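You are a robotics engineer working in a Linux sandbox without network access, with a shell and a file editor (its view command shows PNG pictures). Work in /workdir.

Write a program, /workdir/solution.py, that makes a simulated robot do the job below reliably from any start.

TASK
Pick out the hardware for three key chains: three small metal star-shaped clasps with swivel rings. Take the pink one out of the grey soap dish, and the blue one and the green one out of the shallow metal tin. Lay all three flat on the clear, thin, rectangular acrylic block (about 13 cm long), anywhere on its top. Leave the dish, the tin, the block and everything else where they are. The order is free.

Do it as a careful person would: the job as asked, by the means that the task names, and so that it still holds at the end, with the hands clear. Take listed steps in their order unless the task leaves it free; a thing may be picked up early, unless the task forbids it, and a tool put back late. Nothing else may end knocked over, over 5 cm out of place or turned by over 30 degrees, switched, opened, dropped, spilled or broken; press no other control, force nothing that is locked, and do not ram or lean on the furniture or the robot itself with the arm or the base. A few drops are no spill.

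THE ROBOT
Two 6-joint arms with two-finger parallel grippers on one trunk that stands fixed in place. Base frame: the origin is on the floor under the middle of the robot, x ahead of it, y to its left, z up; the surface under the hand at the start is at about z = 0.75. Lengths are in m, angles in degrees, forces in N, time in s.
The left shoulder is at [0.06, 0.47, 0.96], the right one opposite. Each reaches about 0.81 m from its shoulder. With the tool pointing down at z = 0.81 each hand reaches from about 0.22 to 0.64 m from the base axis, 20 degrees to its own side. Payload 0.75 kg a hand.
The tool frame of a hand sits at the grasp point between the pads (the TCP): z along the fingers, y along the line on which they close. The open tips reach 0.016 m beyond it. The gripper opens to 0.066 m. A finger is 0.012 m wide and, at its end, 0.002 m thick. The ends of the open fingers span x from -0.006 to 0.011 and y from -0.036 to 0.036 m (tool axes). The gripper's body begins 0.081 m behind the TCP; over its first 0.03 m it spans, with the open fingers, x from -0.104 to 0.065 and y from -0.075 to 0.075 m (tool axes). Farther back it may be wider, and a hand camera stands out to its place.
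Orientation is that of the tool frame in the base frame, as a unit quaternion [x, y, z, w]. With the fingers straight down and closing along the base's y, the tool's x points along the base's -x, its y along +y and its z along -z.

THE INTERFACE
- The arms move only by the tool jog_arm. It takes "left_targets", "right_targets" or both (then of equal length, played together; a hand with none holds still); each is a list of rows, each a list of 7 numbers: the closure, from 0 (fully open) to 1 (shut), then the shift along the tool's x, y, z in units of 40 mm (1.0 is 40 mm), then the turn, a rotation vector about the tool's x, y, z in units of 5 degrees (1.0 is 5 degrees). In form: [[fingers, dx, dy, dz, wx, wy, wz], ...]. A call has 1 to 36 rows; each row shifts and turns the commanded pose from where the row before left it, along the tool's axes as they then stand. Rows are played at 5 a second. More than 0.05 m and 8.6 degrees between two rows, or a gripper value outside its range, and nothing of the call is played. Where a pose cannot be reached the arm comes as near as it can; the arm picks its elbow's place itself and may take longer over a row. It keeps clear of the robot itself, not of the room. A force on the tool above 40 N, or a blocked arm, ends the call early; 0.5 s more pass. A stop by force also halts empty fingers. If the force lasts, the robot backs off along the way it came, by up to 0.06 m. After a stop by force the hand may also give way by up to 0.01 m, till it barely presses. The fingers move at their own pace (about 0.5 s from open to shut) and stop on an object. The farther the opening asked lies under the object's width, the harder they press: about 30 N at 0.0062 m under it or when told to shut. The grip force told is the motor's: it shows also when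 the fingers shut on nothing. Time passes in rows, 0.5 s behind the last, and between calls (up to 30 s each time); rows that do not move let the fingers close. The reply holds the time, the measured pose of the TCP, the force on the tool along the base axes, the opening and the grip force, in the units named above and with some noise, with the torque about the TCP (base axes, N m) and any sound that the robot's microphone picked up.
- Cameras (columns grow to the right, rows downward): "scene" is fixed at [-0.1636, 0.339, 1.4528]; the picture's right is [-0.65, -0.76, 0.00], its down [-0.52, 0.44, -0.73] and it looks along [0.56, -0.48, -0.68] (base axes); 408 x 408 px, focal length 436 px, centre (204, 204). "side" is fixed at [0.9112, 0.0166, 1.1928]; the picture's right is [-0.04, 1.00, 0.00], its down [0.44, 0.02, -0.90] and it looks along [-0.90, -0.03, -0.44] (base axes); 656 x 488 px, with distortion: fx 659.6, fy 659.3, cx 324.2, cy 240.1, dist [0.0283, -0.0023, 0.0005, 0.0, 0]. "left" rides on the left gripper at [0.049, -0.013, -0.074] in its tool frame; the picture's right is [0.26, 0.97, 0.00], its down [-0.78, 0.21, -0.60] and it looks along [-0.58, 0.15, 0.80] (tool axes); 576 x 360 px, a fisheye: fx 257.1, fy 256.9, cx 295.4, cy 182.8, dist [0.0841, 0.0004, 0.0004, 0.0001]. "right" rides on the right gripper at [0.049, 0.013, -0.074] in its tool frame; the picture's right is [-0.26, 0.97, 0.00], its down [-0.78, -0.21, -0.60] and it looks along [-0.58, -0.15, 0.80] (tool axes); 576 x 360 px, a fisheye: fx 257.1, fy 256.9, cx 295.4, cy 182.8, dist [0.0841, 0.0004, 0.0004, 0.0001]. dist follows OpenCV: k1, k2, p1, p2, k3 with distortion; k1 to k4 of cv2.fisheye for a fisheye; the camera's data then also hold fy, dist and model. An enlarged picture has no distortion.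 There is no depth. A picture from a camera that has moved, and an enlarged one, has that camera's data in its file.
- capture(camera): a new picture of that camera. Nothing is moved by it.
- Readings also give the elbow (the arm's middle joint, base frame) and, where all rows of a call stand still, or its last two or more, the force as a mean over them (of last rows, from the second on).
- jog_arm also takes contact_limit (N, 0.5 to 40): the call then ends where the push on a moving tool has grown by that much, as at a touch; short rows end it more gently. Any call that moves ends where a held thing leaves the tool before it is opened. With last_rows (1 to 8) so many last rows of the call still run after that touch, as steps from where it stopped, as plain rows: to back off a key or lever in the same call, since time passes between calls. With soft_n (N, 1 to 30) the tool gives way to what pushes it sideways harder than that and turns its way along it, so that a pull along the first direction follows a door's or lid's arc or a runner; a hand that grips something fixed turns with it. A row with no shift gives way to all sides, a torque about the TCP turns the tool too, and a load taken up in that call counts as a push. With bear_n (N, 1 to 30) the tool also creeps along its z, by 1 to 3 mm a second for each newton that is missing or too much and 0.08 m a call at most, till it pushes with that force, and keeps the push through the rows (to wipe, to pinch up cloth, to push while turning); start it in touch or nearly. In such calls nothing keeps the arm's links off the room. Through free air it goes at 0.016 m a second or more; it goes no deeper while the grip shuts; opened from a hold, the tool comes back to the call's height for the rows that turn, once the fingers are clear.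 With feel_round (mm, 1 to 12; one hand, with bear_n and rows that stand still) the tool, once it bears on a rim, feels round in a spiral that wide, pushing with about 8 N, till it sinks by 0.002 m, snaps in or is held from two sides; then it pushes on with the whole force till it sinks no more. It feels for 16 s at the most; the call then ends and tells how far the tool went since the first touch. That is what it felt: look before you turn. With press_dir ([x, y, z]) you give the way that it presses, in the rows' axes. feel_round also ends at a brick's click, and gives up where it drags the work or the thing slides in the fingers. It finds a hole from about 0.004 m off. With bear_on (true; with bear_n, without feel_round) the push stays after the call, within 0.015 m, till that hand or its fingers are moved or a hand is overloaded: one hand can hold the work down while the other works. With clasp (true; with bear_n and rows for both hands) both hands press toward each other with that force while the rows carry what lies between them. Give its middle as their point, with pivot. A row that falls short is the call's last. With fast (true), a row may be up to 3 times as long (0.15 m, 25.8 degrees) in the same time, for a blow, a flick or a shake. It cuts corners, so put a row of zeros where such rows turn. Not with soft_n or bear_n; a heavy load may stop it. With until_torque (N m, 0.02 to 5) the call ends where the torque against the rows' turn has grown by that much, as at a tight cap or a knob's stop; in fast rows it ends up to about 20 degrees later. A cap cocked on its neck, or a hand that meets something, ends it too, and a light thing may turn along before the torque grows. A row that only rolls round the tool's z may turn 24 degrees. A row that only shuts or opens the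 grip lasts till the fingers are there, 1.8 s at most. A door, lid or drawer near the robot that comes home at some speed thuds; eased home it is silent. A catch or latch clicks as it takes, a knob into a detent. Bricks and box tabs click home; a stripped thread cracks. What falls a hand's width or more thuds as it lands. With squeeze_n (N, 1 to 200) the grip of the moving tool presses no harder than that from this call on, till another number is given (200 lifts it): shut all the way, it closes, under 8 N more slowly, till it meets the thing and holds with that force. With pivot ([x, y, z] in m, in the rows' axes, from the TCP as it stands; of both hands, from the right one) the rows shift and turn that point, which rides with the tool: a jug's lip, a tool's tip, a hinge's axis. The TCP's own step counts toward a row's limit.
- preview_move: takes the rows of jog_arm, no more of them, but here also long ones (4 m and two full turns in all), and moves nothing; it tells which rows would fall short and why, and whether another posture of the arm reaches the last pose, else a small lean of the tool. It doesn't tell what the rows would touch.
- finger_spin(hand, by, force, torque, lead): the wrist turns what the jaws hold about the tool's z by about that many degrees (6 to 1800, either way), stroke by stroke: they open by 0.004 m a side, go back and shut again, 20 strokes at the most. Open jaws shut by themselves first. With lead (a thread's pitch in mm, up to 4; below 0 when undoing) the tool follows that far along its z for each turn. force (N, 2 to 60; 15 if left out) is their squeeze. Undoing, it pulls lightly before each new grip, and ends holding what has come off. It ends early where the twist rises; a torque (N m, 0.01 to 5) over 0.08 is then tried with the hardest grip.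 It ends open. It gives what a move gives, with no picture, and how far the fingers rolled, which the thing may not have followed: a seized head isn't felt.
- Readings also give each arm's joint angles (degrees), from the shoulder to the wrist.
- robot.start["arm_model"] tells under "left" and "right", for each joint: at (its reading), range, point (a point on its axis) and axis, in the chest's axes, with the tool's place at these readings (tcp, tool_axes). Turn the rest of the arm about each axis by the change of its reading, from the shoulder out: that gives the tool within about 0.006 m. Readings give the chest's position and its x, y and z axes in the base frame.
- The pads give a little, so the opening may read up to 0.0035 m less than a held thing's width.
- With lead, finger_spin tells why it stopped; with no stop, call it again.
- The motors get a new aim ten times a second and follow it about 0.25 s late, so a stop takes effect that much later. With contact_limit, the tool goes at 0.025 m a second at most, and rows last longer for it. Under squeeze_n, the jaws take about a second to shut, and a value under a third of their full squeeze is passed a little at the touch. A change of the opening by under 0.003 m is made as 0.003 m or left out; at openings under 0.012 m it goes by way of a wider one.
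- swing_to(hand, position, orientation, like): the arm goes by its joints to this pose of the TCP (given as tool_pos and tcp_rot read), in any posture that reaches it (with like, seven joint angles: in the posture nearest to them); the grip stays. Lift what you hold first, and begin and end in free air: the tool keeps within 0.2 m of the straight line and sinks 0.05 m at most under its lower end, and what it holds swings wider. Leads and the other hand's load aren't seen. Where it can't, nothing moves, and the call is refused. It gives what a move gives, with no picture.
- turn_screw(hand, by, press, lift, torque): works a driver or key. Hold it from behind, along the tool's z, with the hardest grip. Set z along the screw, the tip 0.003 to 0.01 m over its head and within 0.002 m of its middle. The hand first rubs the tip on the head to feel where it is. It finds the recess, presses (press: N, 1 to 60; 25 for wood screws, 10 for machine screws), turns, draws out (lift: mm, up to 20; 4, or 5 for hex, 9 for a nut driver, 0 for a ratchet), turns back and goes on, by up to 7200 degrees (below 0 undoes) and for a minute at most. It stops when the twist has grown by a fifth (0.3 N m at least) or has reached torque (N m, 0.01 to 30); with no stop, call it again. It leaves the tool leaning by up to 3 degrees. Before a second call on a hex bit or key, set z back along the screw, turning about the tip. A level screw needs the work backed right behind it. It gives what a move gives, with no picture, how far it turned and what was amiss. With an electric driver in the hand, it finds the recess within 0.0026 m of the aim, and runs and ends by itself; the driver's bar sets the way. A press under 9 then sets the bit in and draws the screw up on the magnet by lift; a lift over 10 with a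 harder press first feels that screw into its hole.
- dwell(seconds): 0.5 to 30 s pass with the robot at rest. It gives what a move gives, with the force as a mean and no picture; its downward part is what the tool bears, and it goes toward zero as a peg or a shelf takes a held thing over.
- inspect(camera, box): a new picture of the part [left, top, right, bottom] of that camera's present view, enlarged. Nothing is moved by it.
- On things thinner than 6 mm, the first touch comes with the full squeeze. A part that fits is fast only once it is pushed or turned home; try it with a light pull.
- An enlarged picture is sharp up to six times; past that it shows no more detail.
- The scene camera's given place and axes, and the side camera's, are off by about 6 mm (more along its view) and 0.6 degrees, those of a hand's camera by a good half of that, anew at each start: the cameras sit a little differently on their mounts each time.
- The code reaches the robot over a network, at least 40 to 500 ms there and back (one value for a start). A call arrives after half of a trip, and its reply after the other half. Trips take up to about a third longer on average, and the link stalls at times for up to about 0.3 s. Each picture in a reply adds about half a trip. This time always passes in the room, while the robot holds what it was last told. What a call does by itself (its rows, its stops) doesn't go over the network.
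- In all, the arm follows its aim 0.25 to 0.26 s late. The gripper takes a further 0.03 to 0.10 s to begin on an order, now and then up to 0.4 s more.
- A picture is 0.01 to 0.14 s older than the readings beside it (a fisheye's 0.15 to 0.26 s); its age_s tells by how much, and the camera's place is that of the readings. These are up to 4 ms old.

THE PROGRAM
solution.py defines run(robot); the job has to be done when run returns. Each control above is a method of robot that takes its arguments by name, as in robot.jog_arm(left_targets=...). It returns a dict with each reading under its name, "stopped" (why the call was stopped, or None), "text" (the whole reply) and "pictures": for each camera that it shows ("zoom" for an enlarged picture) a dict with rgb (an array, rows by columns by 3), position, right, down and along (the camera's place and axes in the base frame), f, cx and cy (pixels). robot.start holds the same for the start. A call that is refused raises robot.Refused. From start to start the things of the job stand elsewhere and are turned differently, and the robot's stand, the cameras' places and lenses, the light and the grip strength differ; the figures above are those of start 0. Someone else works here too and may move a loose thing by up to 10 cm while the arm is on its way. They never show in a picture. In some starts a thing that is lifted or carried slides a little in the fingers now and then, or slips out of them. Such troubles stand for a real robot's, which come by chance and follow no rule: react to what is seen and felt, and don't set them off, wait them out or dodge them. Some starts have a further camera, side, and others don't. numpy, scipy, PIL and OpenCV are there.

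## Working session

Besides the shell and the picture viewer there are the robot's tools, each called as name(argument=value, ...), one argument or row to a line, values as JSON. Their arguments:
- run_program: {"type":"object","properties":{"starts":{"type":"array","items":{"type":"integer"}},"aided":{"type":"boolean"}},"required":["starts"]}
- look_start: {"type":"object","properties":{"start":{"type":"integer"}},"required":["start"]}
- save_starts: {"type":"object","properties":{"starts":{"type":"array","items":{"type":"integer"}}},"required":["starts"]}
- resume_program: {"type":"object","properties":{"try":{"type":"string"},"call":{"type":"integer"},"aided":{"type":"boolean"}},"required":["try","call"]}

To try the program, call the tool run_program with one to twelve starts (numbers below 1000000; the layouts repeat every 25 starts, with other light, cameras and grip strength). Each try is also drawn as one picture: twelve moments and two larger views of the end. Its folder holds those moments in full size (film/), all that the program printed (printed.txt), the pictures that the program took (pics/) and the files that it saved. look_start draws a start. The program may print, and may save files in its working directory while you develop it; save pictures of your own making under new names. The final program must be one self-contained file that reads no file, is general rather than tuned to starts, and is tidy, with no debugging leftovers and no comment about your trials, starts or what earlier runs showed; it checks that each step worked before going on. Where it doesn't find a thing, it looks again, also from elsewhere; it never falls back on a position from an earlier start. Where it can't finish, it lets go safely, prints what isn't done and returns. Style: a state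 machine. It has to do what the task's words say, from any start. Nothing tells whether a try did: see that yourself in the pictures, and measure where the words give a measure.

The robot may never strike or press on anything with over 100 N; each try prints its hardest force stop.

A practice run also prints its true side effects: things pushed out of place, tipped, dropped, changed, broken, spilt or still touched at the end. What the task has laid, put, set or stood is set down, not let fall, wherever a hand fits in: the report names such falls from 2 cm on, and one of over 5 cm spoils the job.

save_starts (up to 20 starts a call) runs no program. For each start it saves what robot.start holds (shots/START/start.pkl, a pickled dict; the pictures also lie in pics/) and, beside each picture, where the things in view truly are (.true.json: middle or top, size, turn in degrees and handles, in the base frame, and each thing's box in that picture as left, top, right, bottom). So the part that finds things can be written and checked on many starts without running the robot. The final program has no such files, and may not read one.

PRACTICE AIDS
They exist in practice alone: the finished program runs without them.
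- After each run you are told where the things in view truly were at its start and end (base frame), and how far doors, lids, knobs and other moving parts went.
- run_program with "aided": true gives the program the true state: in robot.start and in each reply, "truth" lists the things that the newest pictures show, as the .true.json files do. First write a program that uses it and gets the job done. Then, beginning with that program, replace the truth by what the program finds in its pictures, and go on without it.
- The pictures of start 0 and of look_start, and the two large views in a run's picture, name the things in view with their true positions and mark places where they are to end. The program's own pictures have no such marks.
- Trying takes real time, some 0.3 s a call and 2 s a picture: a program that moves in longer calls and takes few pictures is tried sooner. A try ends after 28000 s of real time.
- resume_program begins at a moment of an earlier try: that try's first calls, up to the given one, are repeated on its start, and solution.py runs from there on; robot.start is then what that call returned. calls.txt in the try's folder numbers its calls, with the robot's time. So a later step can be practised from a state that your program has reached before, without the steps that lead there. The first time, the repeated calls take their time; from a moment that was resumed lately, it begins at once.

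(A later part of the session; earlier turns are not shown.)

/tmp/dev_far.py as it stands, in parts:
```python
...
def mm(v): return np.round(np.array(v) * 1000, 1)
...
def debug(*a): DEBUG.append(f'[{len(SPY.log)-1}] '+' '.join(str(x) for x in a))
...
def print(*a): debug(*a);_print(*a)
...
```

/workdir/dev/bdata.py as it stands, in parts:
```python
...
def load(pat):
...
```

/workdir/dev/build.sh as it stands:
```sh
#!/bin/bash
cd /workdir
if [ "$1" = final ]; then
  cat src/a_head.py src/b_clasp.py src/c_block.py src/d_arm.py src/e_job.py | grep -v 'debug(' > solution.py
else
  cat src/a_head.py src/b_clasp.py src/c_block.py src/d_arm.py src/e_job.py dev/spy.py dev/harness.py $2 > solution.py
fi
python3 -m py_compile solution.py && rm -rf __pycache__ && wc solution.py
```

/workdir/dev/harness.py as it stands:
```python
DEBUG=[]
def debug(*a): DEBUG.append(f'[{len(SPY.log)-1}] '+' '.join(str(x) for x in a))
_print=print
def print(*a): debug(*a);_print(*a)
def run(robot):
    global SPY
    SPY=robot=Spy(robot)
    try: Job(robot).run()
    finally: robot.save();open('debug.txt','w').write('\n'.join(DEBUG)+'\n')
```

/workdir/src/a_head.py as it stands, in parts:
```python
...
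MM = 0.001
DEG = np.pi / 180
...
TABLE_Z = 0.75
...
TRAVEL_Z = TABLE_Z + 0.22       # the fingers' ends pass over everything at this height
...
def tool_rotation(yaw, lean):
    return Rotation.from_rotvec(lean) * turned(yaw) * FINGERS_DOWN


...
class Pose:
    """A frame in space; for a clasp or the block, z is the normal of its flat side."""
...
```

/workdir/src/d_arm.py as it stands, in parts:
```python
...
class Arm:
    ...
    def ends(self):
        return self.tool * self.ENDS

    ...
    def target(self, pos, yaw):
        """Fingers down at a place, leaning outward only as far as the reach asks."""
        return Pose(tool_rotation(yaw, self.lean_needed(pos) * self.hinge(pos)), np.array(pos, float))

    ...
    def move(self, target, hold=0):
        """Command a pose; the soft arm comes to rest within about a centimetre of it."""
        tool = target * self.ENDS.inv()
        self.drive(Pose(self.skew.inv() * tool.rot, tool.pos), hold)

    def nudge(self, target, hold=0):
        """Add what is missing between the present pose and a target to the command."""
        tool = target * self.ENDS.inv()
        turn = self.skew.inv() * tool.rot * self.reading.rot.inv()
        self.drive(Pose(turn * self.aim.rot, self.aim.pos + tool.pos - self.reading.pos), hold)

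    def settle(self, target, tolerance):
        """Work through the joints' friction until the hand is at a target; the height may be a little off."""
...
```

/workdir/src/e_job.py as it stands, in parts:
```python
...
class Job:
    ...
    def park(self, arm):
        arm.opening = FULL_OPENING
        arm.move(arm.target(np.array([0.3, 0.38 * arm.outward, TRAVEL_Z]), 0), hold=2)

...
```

```bash
cd /workdir; cat runs/032_start227/debug.txt | cut -c1-200 | sed -n '18,60p'; echo; cat runs/032_start229/debug.txt | cut -c1-200 | sed -n '22,90p'; cat dev/show.py; cat dev/trace.py
```

```text
[116] grip green skew [ 0.1 -2.9 -2.3] yaw -114 miss [ 0.2 -1.  -2.2] True
[120]   held 0.0254 0.87 [-0.4 -0.2 -2.1] [ 1. -0.] 1
[132]   hover [  3.   0. 119. 107.] [ 2.1 -0.6] 0 [[-7.5, -1.4]]
[132]   held 0.025 0.88 [-1.1 -0.2 -1. ] [2. 0.] 2
[132]   place [-25.6   4.2] yaw 178 lean 0 shift 5.1
[135]   hover [  0.   0. 114. 110.] [0. 0.] 0 [[-0.1, -0.0]]
[135]   held 0.025 0.88 [-1.1 -0.2 -0.9] [2. 0.] 2
[135]   place [-25.6   4.2] yaw 178 lean 0 shift 0.1
[151]   wide [308.4  12.  759. ] 9 [  0.  55. 120.  83.]
[152]   laid blue 0.98 [ 0.8 -3.8] edge 7.5 clear 100.0
[152]   laid green 0.98 [-27.5   5.7] edge 5.6 clear 8.8
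[157] pick pink [ 347.5 -233.6] -59  [0.41 0.63 0.71 1.44] -> 0
[171]   wide [305.9 -10.  759. ] 12 [  0.  66. 141. 103.]
[172]   laid blue 0.98 [ 1.9 -2.6] edge 6.2 clear 100.0
[172]   laid green 0.98 [-26.    7.1] edge 4.1 clear 8.6
[195] grip pink skew [ 3.  -0.3 -5.9] yaw -119 miss [-0.  -0.3 -1.2] True
[199]   held 0.0254 0.88 [ 1.3 -0.3 -2.3] [2. 1.] 6
[203] carry, pink clasp: the right arm was stopped: stopped in row 3 (right hand): the held thing left the tool; the commanded pose is now the measured one
[208] pick pink [ 362.5 -241.2] 171 down [0.62 0.72 0.97 0.93] -> 0
[210]   wide [303.6  -8.3 759. ] 9 [  0.  63. 135.  96.]
[211]   laid blue 0.98 [ 2.1 -4.5] edge 8.1 clear 100.0
[211]   laid green 0.97 [-25.9   4.9] edge 6.3 clear 8.6
[234] grip pink skew [ 2.6 -1.  -6.3] yaw 45 miss [ 0.4 -0.8 -0.5] True
[238]   held 0.0254 0.95 [-0.7 -0.4 -1.1] [-1. -1.] -3
[253]   hover [ 0. 51. 96. 11.] [-2.6 -2.5] 0 []
[253]   held 0.0254 0.95 [-0.6 -0.3 -0.7] [-1. -1.] -3
[253]   place [33.1  9. ] yaw 148 lean 0 shift 3.6
[269]   wide [307.7  -8.7 759. ] 9 [  0.  62. 105.  98.]
[270]   laid blue 0.98 [ 3.2 -4.5] edge 8.0 clear 100.0
[270]   laid green 0.98 [-24.9   4.6] edge 6.6 clear 8.6
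[270]   laid pink 0.97 [34.3  7.5] edge 0.9 clear 7.3
[271] All three clasps lie on the block.

[136]   place [43.6  5.8] yaw -132 lean 0 shift 1.7
[149]   wide [290.9 -31.5 759. ] 54 [34. 43. 99. 71.]
[150]   laid blue 0.98 [5.9 6.6] edge 6.4 clear 100.0
[150]   laid green 0.98 [46.3  4.5] edge 2.5 clear 11.6
[155] pick pink [ 346.8 -221.8] -61  [0.45 0.68 0.74 1.56] -> 0
[169]   wide [299.3 -35.2 759. ] 54 [17. 42. 79. 50.]
[170]   laid blue 0.98 [5.  6.6] edge 6.4 clear 100.0
[170]   laid green 0.98 [44.8  4.7] edge 3.7 clear 10.7
[194] grip pink skew [ 1.3 -0.2 -4.4] yaw -119 miss [-1.8 -1.1 -1.8] True
[215] grip pink skew [ 1.3 -0.2 -4.4] yaw -119 miss [ 0.7  1.1 -2. ] True
[217]   width 0.0017
[221] grip, pink clasp: the fingers did not close on the clasp alone
[224]   search pink [ 0.34420562 -0.21940893  0.758     ] 0.73 [ 351.5 -197.3  759.9]
[224] pick pink [ 351.9 -197.2] -114  [1.03 0.78 0.74 1.17] -> 2
[226]   wide [304.  -28.7 759. ] 54 [ 28.  31. 101.  61.]
[227]   laid blue 0.98 [4.7 6.8] edge 6.2 clear 100.0
[227]   laid green 0.98 [44.7  4.7] edge 3.7 clear 11.0
[248] grip pink skew [-0.   0.2 -4.5] yaw 47 miss [-3.4  1.  -2.3] False
[259] grip pink skew [-0.   0.2 -4.5] yaw 46 miss [3.8 1.3 5.3] True
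[259] seat, pink clasp: something keeps the fingers from coming down
[263]   search pink [ 0.34879415 -0.19573156  0.758     ] 0.71 [ 350.9 -199.   761.5]
[263] pick pink [ 351.6 -199.2] -117  [1.11 0.77 1.28 1.19] -> 1
[265]   wide [302.1 -34.7 759. ] 54 [34. 30. 97. 47.]
[266]   laid blue 0.98 [4.5 6.8] edge 6.2 clear 100.0
[266]   laid green 0.98 [44.2  4.8] edge 3.8 clear 10.7
[286] grip pink skew [-0.1  0.6 -3.7] yaw 118 miss [-2.2 -1.6  2.6] True
[286] seat, pink clasp: something keeps the fingers from coming down
[290]   search pink [ 0.34813487 -0.19176757  0.758     ] 0.71 [ 350.6 -196.6  762.7]
[290] pick pink [ 351.6 -196.8] -117  [1.19 1.24 1.27 1.2 ] -> 0
[292]   wide [299.3 -35.2 759. ] 54 [ 26.  39. 105.  66.]
[293]   laid blue 0.98 [5.3 6.2] edge 6.8 clear 100.0
[293]   laid green 0.98 [44.9  4.1] edge 3.2 clear 10.6
[314] grip pink skew [ 1.4  0.  -5.1] yaw -174 miss [ 2.3 -7.2  1.5] True
[323] grip pink skew [ 1.4  0.  -5.1] yaw -178 miss [-1.6  2.5 14.9] True
[323] seat, pink clasp: something keeps the fingers from coming down
[327]   search pink [ 0.35230527 -0.17490988  0.758     ] 0.68 [ 360.2 -173.2  759.5]
[327] pick pink [ 352.3 -174.9] -126  [1.28 0.9  1.07 2.14] -> 1
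[329]   wide [302.6 -28.9 759. ] 54 [31. 39. 90. 57.]
[330]   laid blue 0.98 [4.2 6.6] edge 6.4 clear 100.0
[330]   laid green 0.98 [44.2  4.8] edge 3.7 clear 11.1
[350] grip pink skew [-0.  -0.2 -4.2] yaw 106 miss [-3.1 -1.8  1.8] True
[364] grip pink skew [-0.  -0.2 -4.2] yaw 106 miss [-0.9  0.3  1.7] True
[368]   held 0.0233 0.83 [ 2.6  0.1 -1.1] [-7.  4.] -4
[378]   hover [34. 36. 60.  9.] [-4.5 -2.9] 2 [[0.6, 1.2], [1.5, 1.6]]
[378]   held 0.0233 0.87 [ 2.8  0.  -1.2] [-9.  6.] -4
[378]   place [-27.9  -4.3] yaw 67 lean 0 shift 3.2
[393]   wide [308.2 -33.3 759. ] 54 [34. 37. 75. 55.]
[394]   laid blue 0.98 [3.8 7.2] edge 5.8 clear 100.0
[394]   laid green 0.98 [43.6  5.6] edge 4.5 clear 10.6
[394]   laid pink 0.97 [-23.4  -3.5] edge 4.0 clear 7.0
[395] All three clasps lie on the block.
import pickle,sys,numpy as np,cv2
def sheet(ims,cols,w,out='dev/a.png'):
    T=[]
    for im,lab in ims:
        s=w/max(im.shape[:2]);t=np.zeros((w,w,3),np.uint8);r=cv2.resize(im,None,fx=s,fy=s,interpolation=cv2.INTER_AREA if s<1 else cv2.INTER_CUBIC)[:w,:w];t[:r.shape[0],:r.shape[1]]=r[...,::-1]
        cv2.putText(t,str(lab),(3,14),0,.5,(0,255,255));T.append(t)
    T+=[np.zeros_like(T[0])]*(-len(T)%cols)
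    cv2.imwrite(out,np.vstack([np.hstack(T[i:i+cols]) for i in range(0,len(T),cols)]))
if __name__=='__main__':
    L=pickle.load(open(sys.argv[1]+'/log.pkl','rb'))
    P=[i for i,(n,kw,r) in enumerate(L) if n in('inspect','capture')]
    idx=[int(a) for a in sys.argv[4:]] or P
    sheet([(list(L[i][2]['pictures'].values())[0]['rgb'],i) for i in idx],int(sys.argv[2]),int(sys.argv[3]))
    print(P)
import pickle,sys,numpy as np
L=pickle.load(open(sys.argv[1]+'/log.pkl','rb'));lo=int(sys.argv[2]) if len(sys.argv)>2 else 0;hi=int(sys.argv[3]) if len(sys.argv)>3 else 9999
seen={}
for i,(n,kw,r) in enumerate(L):
    ch=[]
    for t in r.get('truth',[]) or []:
        if t['name'] in('star key clasp','small baking tin','soap dish','acrylic block','paper rinse cup'):
            v=(tuple(t.get('centre',t.get('top'))),t.get('yaw'),t.get('tilt'))
            if v not in seen.setdefault(t['name'],set()): seen[t['name']].add(v);ch.append(f"{t['name'].split()[-1]}{v}")
    if not lo<=i<=hi: continue
    if n=='jog_arm':
        h='left' if 'left_targets' in kw else 'right';rows=np.array(kw[h+'_targets'])
        if len(sys.argv)>2: print(i,h[0],len(rows),np.round(rows[:,1:4].sum(0)*40,1),np.round(np.array(r[h+'_tool_pos'])*1000,1),r[h+'_wrist_force'],r[h+'_width'],r['stopped'] or '',*ch)
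        elif ch: print(i,n,*ch)
    elif ch or len(sys.argv)>2: print(i,n,kw.get('camera',kw.get('tag','')),*ch)
```

```bash
cd /workdir; python3 dev/trace.py runs/032_start229 186 224 | cut -c1-230; python3 dev/show.py runs/032_start229 3 420 186 194 205 215 224 248 | cut -c1-600
```

```text
186 r 1 [0.7 0.1 5. ] [ 333.5 -223.7  783.6] [-3.5, -4.5, 5.0] 0.036 
187 r 1 [-1.   0.   3.8] [ 333.  -224.7  780. ] [-3.1, -2.6, 5.1] 0.036 
188 r 1 [0.1 0.1 2. ] [ 332.  -223.8  778.1] [-2.4, -2.5, 6.1] 0.036 
189 r 1 [-0.4  1.4  1.5] [ 334.2 -223.8  777. ] [-0.2, 0.5, 5.8] 0.036 
190 r 1 [-1.3 -0.6  1.5] [ 335.  -223.2  776.5] [3.8, 4.6, 5.7] 0.036 
191 r 1 [-0.7 -0.3  1.5] [ 334.8 -223.8  775.4] [-0.9, 1.1, 7.1] 0.036 
192 r 1 [-1.5 -1.2  1.5] [ 334.9 -223.8  775.3] [-0.5, -1.2, 7.6] 0.036 
193 r 1 [-0.7 -0.3  1.5] [ 334.8 -223.9  775.2] [2.3, 2.1, 8.7] 0.036 
194 inspect right
195 r 2 [ 12.2   5.7 -28.8] [ 338.6 -220.6  787.6] [8.8, 7.3, -6.9] 0.036 
196 r 1 [-6.2 -3.1 -0.4] [ 334.9 -224.9  789.1] [8.6, 7.6, -8.4] 0.036 
197 r 1 [-0.7 -1.6 -0. ] [ 331.6 -226.3  789.4] [4.0, 2.3, -7.4] 0.036 
198 r 1 [ 1.9  0.8 -0. ] [ 330.8 -226.7  789.6] [0.4, -1.3, -6.1] 0.036 
199 r 1 [ 2.6  1.4 -0. ] [ 331.6 -225.9  789.8] [-2.8, -4.1, -3.8] 0.036 
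200 r 1 [1.5 1.  0. ] [ 333.9 -223.6  791.3] [-6.1, -5.1, -2.0] 0.036 
201 r 1 [-1.5 -0.2 -0. ] [ 333.8 -223.2  791.6] [-6.9, -5.1, -3.5] 0.036 
202 r 1 [-1.8  0.1  0. ] [ 334.3 -223.3  791.8] [0.4, 1.3, -2.7] 0.036 
203 r 1 [-2.  -0.4  0. ] [ 334.6 -223.5  792.2] [3.7, 4.9, -4.4] 0.036 
204 r 2 [0. 0. 0.] [ 334.3 -224.   792.1] [1.5, 1.7, -3.6] 0.036 
205 inspect right
206 r 1 [-0.2 -0.4  5. ] [ 334.6 -223.8  792.2] [3.1, 3.2, 2.7] 0.036 
207 r 1 [-1.6 -1.   5. ] [ 336.  -222.9  791.3] [4.9, 4.0, 5.8] 0.036 
208 r 1 [-3.  -1.9  5. ] [ 333.  -225.6  786.5] [4.1, 3.8, 6.6] 0.036 
209 r 1 [ 0.8 -0.2  5. ] [ 331.6 -226.5  781.1] [-0.1, -0.7, 5.6] 0.036 
210 r 1 [2.1 0.7 2.5] [ 330.4 -226.9  776.6] [-7.0, -6.8, 6.0] 0.036  clasp((0.338, -0.219, 0.762), -95.0, 8)
211 r 1 [2.9 1.6 1.4] [ 331.5 -225.   775.8] [-10.8, -8.7, 9.7] 0.036  clasp((0.338, -0.219, 0.761), -94.0, 3)
212 r 1 [-0.7 -0.3  1.5] [ 331.9 -224.7  775.8] [-8.1, -6.8, 9.3] 0.0358  clasp((0.339, -0.218, 0.761), -94.0, 1)
213 r 1 [-0.7 -0.3  1.5] [ 332.5 -224.5  775.3] [-13.2, -11.6, 12.6] 0.0355  dish((0.341, -0.219, 0.762), 0.0, 0)
214 r 1 [-0.7 -0.3  1.5] [ 332.8 -224.4  775.3] [-11.2, -8.0, 15.5] 0.0355 
215 inspect right
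216 r 5 [0. 0. 0.] [ 338.1 -223.5  776.2] [-0.2, -3.6, 11.7] 0.0017  clasp((0.348, -0.199, 0.763), -141.0, 8) dish((0.344, -0.219, 0.762), -1.0, 0)
217 r 5 [0. 0. 0.] [ 338.2 -223.5  775.9] [0.2, -3.0, 10.4] 0.0017  clasp((0.349, -0.199, 0.762), -143.0, 5)
218 r 5 [0. 0. 0.] [ 337.7 -223.1  775.4] [-1.4, -2.3, 13.0] 0.0091  clasp((0.347, -0.198, 0.761), -144.0, 4) dish((0.341, -0.218, 0.762), -1.0, 0)
219 r 5 [0. 0. 0.] [ 337.7 -223.   775.3] [-1.1, -3.5, 12.3] 0.0089 
220 r 2 [ 12.2   5.7 -28.8] [ 341.4 -218.4  787.8] [6.6, 6.1, -7.8] 0.0091 
221 r 1 [ -5.2  -1.  -17.7] [ 335.5 -224.1  804.3] [0.9, -0.3, -8.2] 0.0091 
222 r 8 [  -4.6    1.3 -175.6] [ 334.5 -225.3  977.5] [-1.5, -0.4, -9.6] 0.0091 
223 r 17 [ 6.8 -3.9 -0.1] [ 328.1 -219.1  982.7] [8.9, 8.6, 0.1] 0.066 
224 inspect rightTraceback (most recent call last):
  File "/workdir/dev/show.py", line 13, in <module>
    sheet([(list(L[i][2]['pictures'].values())[0]['rgb'],i) for i in idx],int(sys.argv[2]),int(sys.argv[3]))
            ~~~~~~~~~~~~~~~~~~~~~~~~~~~~~~~~~~^^^
IndexError: list index out of range
```

```bash
cd /workdir; python3 dev/show.py runs/032_start229 3 420 194 205 215 224 248 259 | cut -c1-600
```

```text
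[4, 6, 8, 10, 13, 15, 17, 19, 21, 24, 27, 29, 31, 33, 35, 38, 40, 41, 44, 46, 48, 50, 52, 55, 63, 67, 78, 91, 92, 94, 96, 97, 100, 102, 104, 106, 108, 112, 120, 124, 136, 149, 150, 152, 155, 158, 160, 162, 164, 166, 169, 170, 173, 175, 177, 179, 181, 185, 194, 205, 215, 224, 226, 227, 230, 232, 234, 236, 238, 241, 248, 252, 259, 263, 265, 266, 269, 271, 273, 275, 277, 281, 286, 290, 292, 293, 296, 298, 300, 302, 304, 308, 314, 320, 323, 327, 329, 330, 333, 335, 337, 339, 341, 344, 350, 359, 364, 368, 378, 393, 394]
```

View /workdir/dev/a.png

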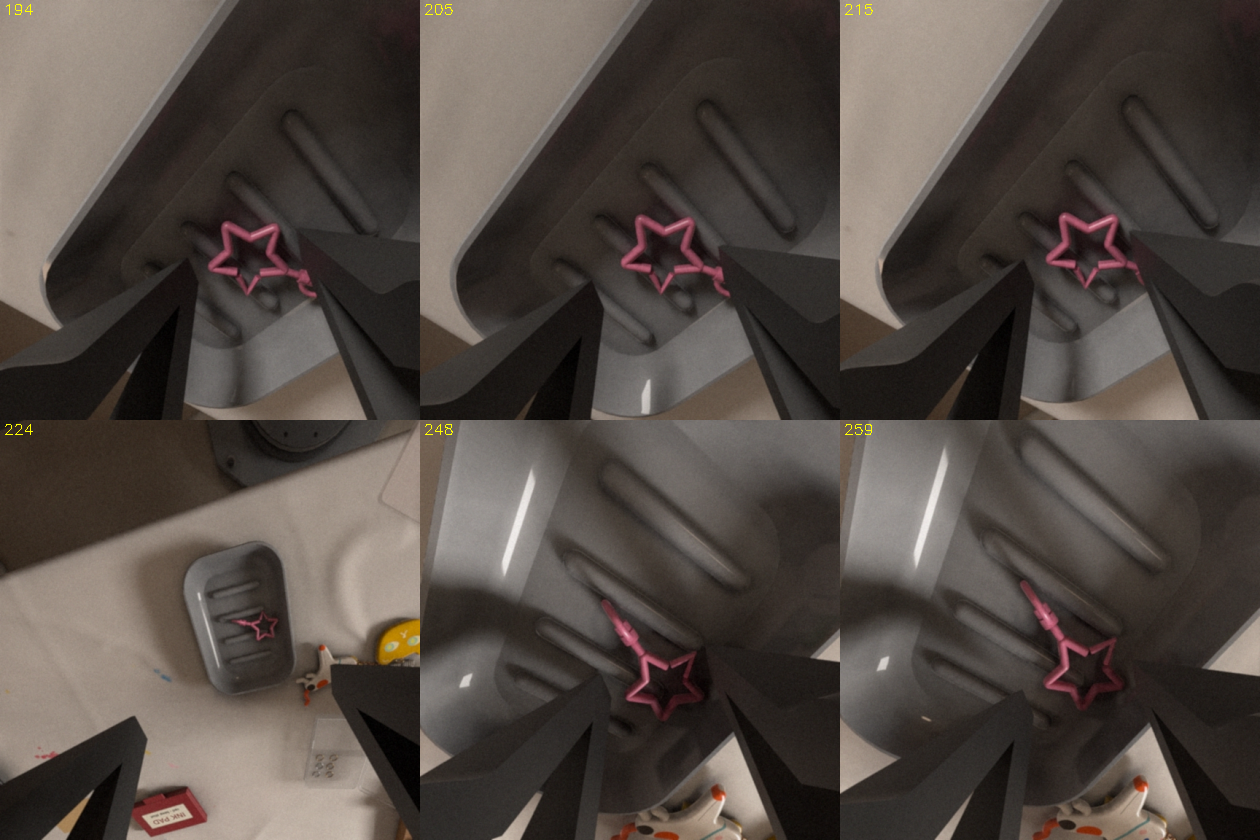

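```bash
cd /workdir; cat dev/flip1.py; echo ------; cat dev/flip2.py; python3 dev/trace.py runs/032_start227 195 208 | cut -c1-230; python3 - <<'E'
import pickle
L=pickle.load(open('runs/032_start227/log.pkl','rb'))
am=L[0][2]['arm_model']
for s in('left','right'):
    print(s,am[s])
E
```

```text
# experiment: ring grip, light squeeze
RING={LARGE:Grip((25.6,0),90,13.1),SMALL:Grip((17,0.4),90,13.1)}
def tr(tag,arm):
    p=arm.ends.pos;T=[(t['centre'],t['yaw'],t['tilt']) for t in SPY.truth if t['name']=='star key clasp' and np.linalg.norm(np.subtract(t['centre'],p)[:2])<.035]
    debug(tag,mm(p),'w',arm.width,'lag',mm(arm.lag),SPY.log[-1][2].get(arm.side+'_grasp_force'),T)
_Job=Job
PLAN=[('green',3),('green',1),('blue',3),('blue',1),('pink',2)]
class Job(_Job):
    def choose(s):
        global SQUEEZE
        s.n=getattr(s,'n',0);s.k=getattr(s,'k',0)+1
        if s.n>=len(PLAN) or s.k>9: return s.finish
        s.colour,SQUEEZE=PLAN[s.n];debug('==',PLAN[s.n])
        return s.search
    def pick_grip(s,view): s.grasp=RING[s.shape];s.repeats=0
    def find_block(s): return s.seat
    def lift(s):
        s.n+=1;arm=s.arm;tr('gripped',arm);arm.lift_off();tr('lifted',arm)
        for h in(.02,.03,.04,.045):
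            arm.nudge(Pose(arm.ends.rot,s.origin.pos+h*UP),hold=2);tr('up',arm)
        arm.drive(arm.aim,hold=12);tr('wait',arm)
        arm.look(arm.ends.pos,.045)
        arm.touch_down(s.origin,.012);tr('down',arm);s.let_go()
        return s.choose
------

# experiment: pole vault
CROSS={LARGE:LARGE.grips[2],SMALL:SMALL.grips[0]}
def tr(tag,arm):
    p=arm.ends.pos;T=[(t['centre'],t['yaw'],t['tilt']) for t in SPY.truth if t['name']=='star key clasp' and np.linalg.norm(np.subtract(t['centre'],p)[:2])<.03]
    debug(tag,mm(p),'w',arm.width,'lag',mm(arm.lag),'lean',round(np.linalg.norm(tool_lean(arm.tool.rot))/DEG),SPY.log[-1][2].get(arm.side+'_wrist_force'),T)
_gy=grip_yaws
def grip_yaws(arm,grip):
    ring=JOB.clasps[JOB.colour].rot.apply([1,0,0])
    return sorted(_gy(arm,grip),key=lambda y:heading(y)@ring)[:1]
_Job=Job
PLAN=[('green',(.36,.33),55),('blue',(.37,.17),52)]
class Job(_Job):
    def choose(s):
        global JOB;JOB=s
        s.n=getattr(s,'n',0);s.k=getattr(s,'k',0)+1
        if s.n>=len(PLAN) or s.k>5: return s.finish
        s.colour,s.site,s.theta=PLAN[s.n];debug('==',PLAN[s.n])
        return s.search
    def pick_grip(s,view): s.grasp=CROSS[s.shape];s.repeats=0
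    def back_off(s): return s.finish if s.held else super().back_off()
    def find_block(s): return s.seat
    def carry(s):
        s.n+=1;arm=s.arm;site=np.r_[s.site,TABLE_Z];yaw=bearing(site-arm.shoulder)
        s.convey(site,yaw);tr('there',arm);rot=tool_rotation(yaw,s.theta*DEG*arm.hinge(site))
        arm.settle(Pose(arm.ends.rot,site+.05*UP),5*MM)
        arm.drive(Pose(tool_rotation(yaw,np.zeros(3)),site+.075*UP),hold=2)
        arm.drive(Pose(rot,site+.07*UP),hold=2);tr('leaned',arm);debug(SPY.log[-1][2]['left_joint angles'])
        rot=arm.skew*rot
        arm.settle(Pose(rot,site+.05*UP),5*MM);tr('settled',arm)
        s.robot.capture(camera='scene')
        ok=arm.touch_down(Pose(rot,site+.028*UP),.012);tr(f'down {ok}',arm)
        s.robot.capture(camera='scene')
        for k in range(10):
            arm.drive(Pose(arm.aim.rot,arm.aim.pos-.004*heading(yaw)),hold=1);tr('back',arm)
        s.robot.capture(camera='scene')
        s.clasps[s.colour],s.held=lying(arm.ends.pos,0),None
        arm.grip(.04);tr('open',arm)
        arm.nudge(Pose(rot,arm.ends.pos+.04*UP));tr('left',arm)
        yaw=bearing(arm.aim.pos-arm.shoulder);arm.drive(Pose(tool_rotation(yaw,s.theta*DEG*arm.hinge(arm.aim.pos)),arm.aim.pos),hold=2);arm.drive(Pose(tool_rotation(yaw,np.zeros(3)),arm.aim.pos+.05*UP))
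        return s.choose
195 inspect right
196 r 5 [0. 0. 0.] [ 336.8 -229.1  774.8] [3.7, 1.5, 15.0] 0.0254  clasp((0.339, -0.219, 0.761), -101.0, 0) dish((0.34, -0.219, 0.762), 0.0, 0)
197 r 5 [0. 0. 0.] [ 336.8 -229.   774.8] [3.2, 1.2, 15.0] 0.0254 
198 r 2 [ 10.4   6.4 -27.3] [ 339.8 -225.9  784.9] [11.6, 8.2, -8.1] 0.0254  clasp((0.343, -0.215, 0.772), -101.0, 2)
199 inspect right
200 r 1 [ -0.1   0.8 -17.4] [ 338.1 -227.6  801.2] [0.8, -0.6, -9.7] 0.025  clasp((0.341, -0.217, 0.789), -101.0, 1)
201 r 2 [0. 0. 0.] [ 338.3 -227.3  801.6] [1.2, -0.5, -10.5] 0.025 
202 r 2 [ 7.7 -0.9 -0.9] [ 342.4 -218.1  810.5] [-6.3, -6.7, -1.4] 0.025  clasp((0.344, -0.207, 0.798), -91.0, 2)
203 r 3 [12.  -2.8  7.6] [ 341.5 -204.6  806.1] [2.1, 2.5, -0.1] 0.0047 stopped in row 3 (right hand): the held thing left the tool; the commanded pose is now the measured one clasp((0.361, -0.235, 0.761), -159.0, 180)
204 r 5 [0. 0. 0.] [ 342.1 -204.6  806.2] [3.7, 4.3, -0.4] 0.0121 
205 r 5 [0. 0. 0.] [ 342.  -204.7  806.1] [3.9, 3.8, -0.3] 0.0121 
206 r 8 [-8.500e+00 -1.000e-01 -1.797e+02] [ 342.  -206.2  975.9] [1.3, 0.9, -9.0] 0.0121 
207 r 14 [14.  -5.8 -0.3] [ 327.3 -199.   978.8] [13.0, 12.0, 1.5] 0.0659 
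208 inspect right
left {'at': [41.64, 11.82, 0.0, 82.14, -0.01, 86.76, 41.54], 'range': [[-175.0, 175.0], [-104.0, 70.0], [0.0, 0.0], [2.0, 178.0], [-175.0, 175.0], [-105.0, 126.0], [-175.0, 175.0]], 'point': [[0.06, 0.47, -0.048], [0.06, 0.47, 0.0], [0.06, 0.47, 0.0], [0.1495, 0.3904, 0.2814], [0.2986, 0.2578, 0.2676], [0.3731, 0.1915, 0.2607], [0.3722, 0.1924, 0.156]], 'axis': [[0.0, 0.0, -1.0], [0.6645, 0.7473, 0.0], [0.0, 0.0, 0.0], [0.6645, 0.7473, 0.0], [-0.7455, 0.6629, 0.0691], [0.6645, 0.7473, 0.0001], [0.0093, -0.0084, 0.9999]], 'slides': [False, False, False, False, False, False, False], 'tcp': [0.3714, 0.1932, 0.061], 'tool_axes': [[-1.0, 0.001, 0.0085], [0.0011, 1.0, 0.0084], [-0.0085, 0.0084, -0.9999]]}
right {'at': [60.91, 19.08, 0.0, 69.23, -0.05, 92.33, 60.79], 'range': [[-175.0, 175.0], [-104.0, 70.0], [0.0, 0.0], [2.0, 178.0], [-175.0, 175.0], [-105.0, 126.0], [-175.0, 175.0]], 'point': [[0.06, -0.47, -0.0481], [0.06, -0.47, 0.0], [0.06, -0.47, 0.0], [0.135, -0.3351, 0.2641], [0.2322, -0.1604, 0.27], [0.2808, -0.0731, 0.2729], [0.2803, -0.0741, 0.1682]], 'axis': [[0.0, 0.0, 1.0], [-0.8739, 0.4861, 0.0], [0.0, 0.0, 0.0], [-0.8739, 0.4861, 0.0], [0.4859, 0.8735, 0.0296], [-0.8739, 0.4861, -0.0008], [-0.0047, -0.0101, -0.9999]], 'slides': [False, False, False, False, False, False, False], 'tcp': [0.2799, -0.0751, 0.0732], 'tool_axes': [[-1.0, -0.0013, 0.0039], [-0.0014, 0.9999, -0.0101], [-0.0039, -0.0101, -0.9999]]}
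```

```bash
cd /workdir; cat dev/slipstat.py; python3 dev/slipstat.py 007 2>&1 | cut -c1-220 | tail -40; cat dev/slips.py | head -30
```

```text
import pickle,glob,numpy as np,os,sys
tot=0;sl=0
for d in sorted(glob.glob('runs/*')):
    if not os.path.exists(d+'/log.pkl') or not os.path.exists(d+'/debug.txt'): continue
    if d[5:8]<sys.argv[1]: continue
    L=pickle.load(open(d+'/log.pkl','rb'));tot+=1
    D=open(d+'/debug.txt').read()
    prev=[]
    for i,(n,kw,r) in enumerate(L):
        T=[t for t in r.get('truth') or [] if t['name']=='star key clasp']
        if r.get('stopped') and 'left the tool' in r['stopped']:
            h='left' if 'left_targets' in kw else 'right';p=np.array(r[h+'_tool_pos'])
            near=lambda T:[(t['centre'],t['tilt']) for t in T if np.linalg.norm(np.subtract(t['centre'],p)[:2])<.05]
            print(d[5:],i,'tool',np.round(p,3),'w',r[h+'_width'],'before',near(prev),'after',near(T))
        if T: prev=T
print(tot)
010_start7 244 tool [ 0.294 -0.165  0.802] w 0.0 before [([0.293, -0.164, 0.77], 2)] after [([0.288, -0.189, 0.761], 14)]
011_start4 219 tool [ 0.294 -0.105  0.803] w 0.0 before [([0.306, -0.138, 0.791], 0)] after [([0.304, -0.135, 0.752], 0)]
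012_start27 114 tool [0.344 0.137 0.799] w 0.0 before [([0.353, 0.148, 0.783], 1)] after [([0.343, 0.139, 0.756], 0)]
012_start6 194 tool [ 0.344 -0.213  0.787] w 0.0051 before [([0.34, -0.22, 0.761], 4)] after [([0.335, -0.226, 0.761], 1)]
013_start30 217 tool [0.312 0.24  0.785] w 0.0 before [([0.301, 0.229, 0.762], 30), ([0.315, 0.249, 0.756], 1)] after [([0.295, 0.222, 0.766], 90), ([0.319, 0.246, 0.756], 0)]
020_start104 496 tool [ 0.333 -0.141  0.818] w 0.0044 before [([0.343, -0.158, 0.816], 1)] after [([0.332, -0.129, 0.752], 0)]
020_start133 290 tool [ 0.331 -0.019  0.773] w 0.0175 before [([0.327, -0.021, 0.761], 179)] after [([0.327, -0.031, 0.761], 178)]
020_start133 478 tool [0.279 0.003 0.984] w 0.0016 before [] after []
023_start130 34 tool [ 0.248 -0.01   0.802] w 0.028 before [] after []
023_start130 155 tool [0.314 0.218 0.8  ] w 0.0 before [([0.328, 0.231, 0.793], 1)] after [([0.327, 0.219, 0.756], 178)]
023_start82 245 tool [0.313 0.053 0.802] w 0.0 before [([0.31, 0.057, 0.789], 1), ([0.277, 0.059, 0.761], 0)] after [([0.306, 0.061, 0.761], 0), ([0.277, 0.059, 0.761], 0)]
026_start0 60 tool [0.38  0.156 0.815] w 0.0 before [([0.374, 0.145, 0.786], 45), ([0.398, 0.201, 0.756], 0)] after [([0.384, 0.126, 0.756], 178), ([0.398, 0.201, 0.756], 0)]
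027_start4 192 tool [0.367 0.135 0.819] w 0.0 before [([0.355, 0.137, 0.8], 178)] after [([0.356, 0.165, 0.756], 0)]
027_start6 68 tool [0.385 0.194 0.814] w 0.0 before [([0.409, 0.211, 0.798], 5)] after [([0.393, 0.195, 0.756], 0)]
028_start9 101 tool [0.384 0.171 0.778] w 0.0 before [([0.374, 0.143, 0.756], 0), ([0.361, 0.198, 0.756], 0)] after [([0.374, 0.143, 0.756], 0), ([0.36, 0.196, 0.756], 0)]
028_start9 191 tool [0.388 0.174 0.776] w 0.0 before [([0.372, 0.138, 0.756], 0), ([0.36, 0.191, 0.756], 0)] after [([0.372, 0.137, 0.756], 0), ([0.359, 0.187, 0.756], 0)]
028_start9 285 tool [0.38  0.143 0.77 ] w 0.0115 before [([0.375, 0.135, 0.756], 0), ([0.362, 0.184, 0.756], 0)] after [([0.372, 0.131, 0.756], 4), ([0.363, 0.183, 0.756], 0)]
028_start9 286 tool [0.38  0.143 0.77 ] w 0.0011 before [([0.372, 0.131, 0.756], 4), ([0.363, 0.183, 0.756], 0)] after [([0.371, 0.13, 0.76], 4), ([0.363, 0.183, 0.756], 0)]
028_start9 333 tool [0.384 0.132 0.77 ] w 0.0 before [([0.376, 0.125, 0.758], 10), ([0.367, 0.178, 0.756], 0)] after [([0.359, 0.125, 0.756], 0), ([0.374, 0.172, 0.756], 0)]
029_start4 97 tool [0.36  0.329 0.821] w 0.0 before [([0.365, 0.321, 0.805], 28)] after [([0.375, 0.309, 0.752], 0)]
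029_start9 89 tool [0.36  0.329 0.82 ] w 0.0043 before [([0.366, 0.329, 0.802], 5)] after [([0.375, 0.325, 0.752], 0)]
030_start9 86 tool [0.35  0.335 0.781] w 0.004 before [([0.358, 0.334, 0.77], 39)] after [([0.355, 0.336, 0.752], 0)]
031_start203 51 tool [0.371 0.139 0.799] w 0.0 before [([0.374, 0.145, 0.759], 1)] after [([0.371, 0.144, 0.756], 0)]
032_start227 203 tool [ 0.342 -0.205  0.806] w 0.0047 before [([0.344, -0.207, 0.798], 2)] after [([0.361, -0.235, 0.761], 180)]
71
import pickle,sys,glob,numpy as np
for d in sorted(sum((glob.glob(a) for a in sys.argv[1:]),[])):
    try: L=pickle.load(open(d+'/log.pkl','rb'))
    except Exception: continue
    for i,(n,kw,r) in enumerate(L):
        if n=='jog_arm' and r['stopped'] and 'left the tool' in r['stopped']:
            h='left' if 'left_targets' in kw else 'right'
            j=i
            while not(L[j][0]=='jog_arm' and L[j][1].get(h+'_targets',[[0]])[0][0]<.99): j-=1
            G=[k for k in range(j+1,i+1) if L[k][0]=='jog_arm'];g=L[G[0]][2]
            p=np.array(r[h+'_tool_pos']);
            t=[(t['centre'],t['tilt']) for t in L[min(i+1,len(L)-1)][2].get('truth',[]) if t['name']=='star key clasp' and np.linalg.norm((t['centre']-p)[:2])<.06]
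            print(d[5:],i,h,'dt',round(r['clock']-g['clock'],1),'moved',np.round((p-g[h+'_tool_pos'])*1000),'w',g[h+'_width'],t)
```

```bash
cd /workdir; cp -r src /tmp/src_032; cat > dev/hand1.py <<'E'

# experiment: how near may the hands come
_Job=Job
class Job(_Job):
    def set_up(s):
        for arm in (s.left,s.right): s.park(arm)
        M=np.array([.30,0,TABLE_Z+.17])
        def pose(arm,yaw,back): return Pose(tool_rotation(yaw*DEG,np.array([-arm.outward*np.pi/2,0,0])),M+[0,arm.outward*back,0])
        def note(tag,arm):
            r=SPY.log[-1][2];debug(tag,arm.side,mm(arm.ends.pos),r[arm.side+'_joint angles'],r[arm.side+'_wrist_force'],r['stopped'])
        for gy,ty in((-90,0),(90,0)):
            try:
                s.left.opening=.024;s.right.opening=.036
                for arm,y in((s.left,gy),(s.right,ty)):
                    arm.move(arm.target(np.r_[.3,arm.outward*.2,TRAVEL_Z],y*DEG));note('turned',arm)
                    arm.move(pose(arm,y,.08),hold=2);note('level',arm)
                s.left.settle(pose(s.left,gy,0),2*MM);note('there',s.left)
                for back in(.06,.04,.03,.02,.015,.01,.005,0,-.005,-.01):
                    s.right.nudge(pose(s.right,ty,back),hold=1);note(f'back {back}',s.right)
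                    if back in(.06,.02,0): s.robot.capture(camera='right');s.robot.capture(camera='scene')
            except Trouble as t:
                debug('TROUBLE',t,SPY.log[-1][2]['text'][:700])
            s.robot.capture(camera='scene')
            for arm,y in((s.right,ty),(s.left,gy)):
                try:
                    arm.move(pose(arm,y,.08));arm.move(arm.target(np.r_[.3,arm.outward*.2,TRAVEL_Z],y*DEG));s.park(arm);note('parked',arm)
                except Trouble as t: debug('TROUBLE',t,SPY.log[-1][2]['text'][:700])
        return None
E
dev/build.sh dev dev/hand1.py
```

```text
 1197  6623 57086 solution.py
```

run_program(
  starts=[0],
  aided=true,
)

```text
start 0: the program ran to its end; ended at 91 s after 61 calls; force stops 0; side effects: none; picture: runs/033_start0/film.png
truly, at the start (base frame, m): star key clasp middle [0.338, -0.219, 0.761], turned -95.0 degrees; acrylic block top [0.301, -0.06, 0.759], turned -87.0 degrees; star key clasp middle [0.371, 0.146, 0.756], turned -90.0 degrees; star key clasp middle [0.37, 0.196, 0.756], turned -90.0 degrees; green clasp gate middle [0.363, 0.187, 0.756], turned to -0.0 degrees (shut 0.0, open 28.0); green swivel ring middle [0.383, 0.173, 0.756], turned to 0.0 degrees (shut 0.0, open 360.0); blue swivel ring middle [0.377, 0.158, 0.756], turned to -0.0 degrees (shut 0.0, open 360.0); small baking tin middle [0.37, 0.17, 0.757], turned -90.0 degrees; blue clasp gate middle [0.365, 0.151, 0.756], turned to -0.0 degrees (shut 0.0, open 28.0); bottle cap middle [0.562, 0.096, 0.841], turned -43.0 degrees; paper cup middle [0.552, 0.168, 0.806], turned -90.0 degrees; thick paintbrush middle [0.481, -0.033, 0.845], turned 124.0 degrees; soap dish middle [0.34, -0.22, 0.762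], turned 0.0 degrees; pink swivel ring middle [0.348, -0.242, 0.761], turned to 2.8 degrees (shut 0.0, open 360.0); thin paintbrush middle [0.485, -0.007, 0.826], turned 154.0 degrees; medium paintbrush middle [0.487, -0.018, 0.832], turned 127.0 degrees
truly, at the end (base frame, m): star key clasp middle [0.338, -0.219, 0.761], turned -95.0 degrees; acrylic block top [0.301, -0.06, 0.759], turned -87.0 degrees; star key clasp middle [0.371, 0.146, 0.756], turned -90.0 degrees; star key clasp middle [0.37, 0.196, 0.756], turned -90.0 degrees; unpainted bear middle [0.321, 0.41, 0.754], turned -75.0 degrees; unpainted bear middle [0.301, 0.48, 0.754], turned -110.0 degrees; unpainted heart middle [0.384, 0.45, 0.754], turned -80.0 degrees; pink swivel ring middle [0.348, -0.242, 0.761], turned to 2.8 degrees (shut 0.0, open 360.0); soap dish middle [0.34, -0.22, 0.762], turned 0.0 degrees; unpainted heart middle [0.399, 0.515, 0.754], turned -125.0 degrees; green clasp gate middle [0.363, 0.187, 0.756], turned to -0.0 degrees (shut 0.0, open 28.0); acrylic clay roller middle [0.36, 0.593, 0.762], turned -87.0 degrees; silicone clay shaper middle [0.51, 0.455, 0.753], turned 7.0 degrees; green swivel ring middle [0.383, 0.173, 0.756], turned to 0.0 degrees (shut 0.0, open 360.0); small baking tin middle [0.37, 0.17, 0.757], turned -90.0 degrees; blue swivel ring middle [0.377, 0.158, 0.756], turned to -0.0 degrees (shut 0.0, open 360.0)
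truly, parts that move: green clasp gate turns from 0 (shut) to 28 (open) degrees: -0 at the start, -0 to -0 on the way, -0 at the end; green swivel ring turns from 0 (shut) to 360 (open) degrees: 0 at the start, 0 to 0 on the way, 0 at the end; blue swivel ring turns from 0 (shut) to 360 (open) degrees: -0 at the start, -0 to -0 on the way, -0 at the end; blue clasp gate turns from 0 (shut) to 28 (open) degrees: -0 at the start, -0 to -0 on the way, -0 at the end; pink swivel ring turns from 0 (shut) to 360 (open) degrees: 2.8 at the start, 2.8 to 2.8 on the way, 2.8 at the end; yellow swivel ring turns from -100 (shut) to 100 (open) degrees: -0 at the start, -0 to -0 on the way, -0 at the end
```

```bash
cd /workdir; cut -c1-900 runs/033_start0/debug.txt; python3 dev/show.py runs/033_start0 3 420 | cut -c1-300
```

```text
[3] turned left [299.3 202.6 971.3] [48.6, 1.9, 0.0, 101.8, -0.2, 76.2, -41.0] [-8.4, 11.6, -5.9] None
[4] level left [299.7  81.4 922.2] [35.9, 25.5, 0.0, 132.6, 124.1, 76.9, -162.1] [-8.3, 6.2, 7.5] None
[5] turned right [ 299.2 -202.2  971.4] [47.6, 1.7, 0.0, 102.0, 0.4, 76.0, 47.6] [-9.4, -9.5, -5.3] None
[6] level right [300.4 -79.8 923.4] [35.6, 26.6, 0.0, 131.5, 123.6, 77.5, -71.9] [-7.1, -5.4, 7.9] None
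[8] there left [3.008e+02 7.000e-01 9.233e+02] [46.3, 30.8, 0.0, 120.1, 132.2, 70.0, -159.3] [-8.0, 9.9, 5.9] None
[9] back 0.06 right [298.6 -60.5 921.7] [38.6, 28.1, 0.0, 129.0, 126.3, 76.5, -71.9] [-6.7, -8.3, 6.8] None
[12] back 0.04 right [300.4 -40.4 920.3] [41.4, 29.3, 0.0, 126.2, 129.0, 74.2, -71.3] [-7.4, -8.5, 6.5] None
[13] back 0.03 right [300.2 -29.5 919.6] [42.8, 30.0, 0.0, 124.4, 129.8, 72.9, -70.5] [-8.8, -8.9, 5.6] None
[14] back 0.02 right [299.3 -20.5 919.7] [43.9, 30.3, 0.0, 123.1, 130.4, 71.7, -70.2] [-7.3, -9.2, 6.3] None
[17] back 0.015 right [301.1 -15.4 919.1] [44.3, 31.0, 0.0, 121.9, 130.8, 71.4, -69.9] [-7.8, -8.0, 6.7] None
[18] back 0.01 right [299.7  -9.6 920. ] [45.3, 31.1, 0.0, 121.5, 132.1, 70.9, -70.0] [-4.7, -7.0, 5.2] None
[19] back 0.005 right [299.5  -5.  920.9] [45.8, 31.3, 0.0, 120.6, 132.3, 70.5, -69.9] [-7.8, -10.2, 6.5] None
[20] back 0 right [300.    0.  919.2] [46.3, 31.9, 0.0, 119.7, 132.6, 69.9, -69.5] [-7.7, -9.4, 5.4] None
[23] back -0.005 right [301.1   4.9 920.6] [46.7, 32.0, 0.0, 118.8, 132.6, 69.0, -69.0] [-7.8, -10.9, 6.2] None
[24] back -0.01 right [298.7   9.9 919.7] [47.5, 32.3, 0.0, 118.2, 133.3, 68.6, -69.0] [-7.1, -9.4, 6.6] None
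[28] parked right [ 301.3 -378.2  967.1] [20.3, -16.0, 0.0, 121.8, 0.4, 74.7, 20.1] [12.5, 5.6, 1.9] None
[31] parked left [302.2 377.4 969.2] [20.4, -16.2, 0.0, 121.7, 0.3, 74.6, 20.1] [12.6, -5.8, 0.9] None
[32] turned left [298.7 202.7 972.3] [48.0, 0.7, 0.0, 103.0, -0.2, 75.9, 137.8] [-8.7, 10.5, -5.4] None
[33] level left [300.4  81.7 922.3] [35.8, 26.9, 0.0, 132.4, 124.4, 77.8, 16.6] [-7.6, 7.3, 7.9] None
[34] turned right [ 299.1 -202.8  972.5] [47.7, 1.4, 0.0, 102.1, 0.3, 75.9, 47.6] [-8.9, -9.8, -4.0] None
[35] level right [298.6 -80.2 923.5] [35.8, 26.5, 0.0, 131.8, 123.8, 77.6, -72.1] [-7.4, -5.2, 7.6] None
[38] there left [ 2.997e+02 -6.000e-01  9.203e+02] [46.6, 32.3, 0.0, 119.8, 132.8, 70.3, 20.2] [-8.3, 9.0, 6.1] None
[39] back 0.06 right [300.2 -60.3 920.8] [38.5, 28.3, 0.0, 128.7, 126.1, 76.4, -71.9] [-7.3, -7.6, 6.8] None
[42] back 0.04 right [300.7 -40.  920.6] [41.3, 29.3, 0.0, 126.0, 128.7, 74.0, -71.0] [-8.0, -9.4, 6.6] None
[43] back 0.03 right [300.1 -30.  919.9] [42.6, 29.9, 0.0, 124.4, 129.6, 72.9, -70.4] [-8.1, -9.0, 7.9] None
[44] back 0.02 right [299.7 -20.8 920. ] [43.8, 30.4, 0.0, 123.1, 130.5, 71.9, -70.1] [-7.1, -9.4, 6.7] None
[47] back 0.015 right [299.9 -14.4 919.9] [44.5, 30.9, 0.0, 122.0, 131.0, 71.5, -70.1] [-7.3, -9.6, 5.4] None
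[48] back 0.01 right [300.1 -10.9 919. ] [45.1, 31.0, 0.0, 121.6, 131.7, 70.7, -70.0] [-8.8, -8.8, 5.3] None
[49] back 0.005 right [299.8  -4.1 920.6] [45.9, 31.5, 0.0, 120.4, 132.4, 70.3, -69.6] [-7.2, -10.5, 5.4] None
[50] back 0 right [ 3.000e+02 -5.000e-01  9.204e+02] [46.2, 31.7, 0.0, 119.8, 132.5, 70.0, -69.6] [-7.5, -10.9, 5.7] None
[53] back -0.005 right [300.1   5.3 919.8] [46.8, 32.3, 0.0, 118.8, 133.0, 69.4, -69.5] [-7.1, -9.8, 6.3] None
[54] back -0.01 right [300.1   9.7 919.9] [47.3, 32.5, 0.0, 118.0, 133.3, 68.8, -69.2] [-7.4, -9.9, 5.7] None
[58] parked right [ 301.9 -377.4  967.4] [20.3, -15.9, 0.0, 121.7, 0.6, 74.7, 20.1] [13.0, 5.8, 0.8] None
[61] parked left [300.7 378.7 968. ] [20.3, -16.4, 0.0, 122.0, 0.2, 74.6, 20.4] [11.5, -6.2, 3.1] None
[10, 11, 15, 16, 21, 22, 25, 40, 41, 45, 46, 51, 52, 55]
```

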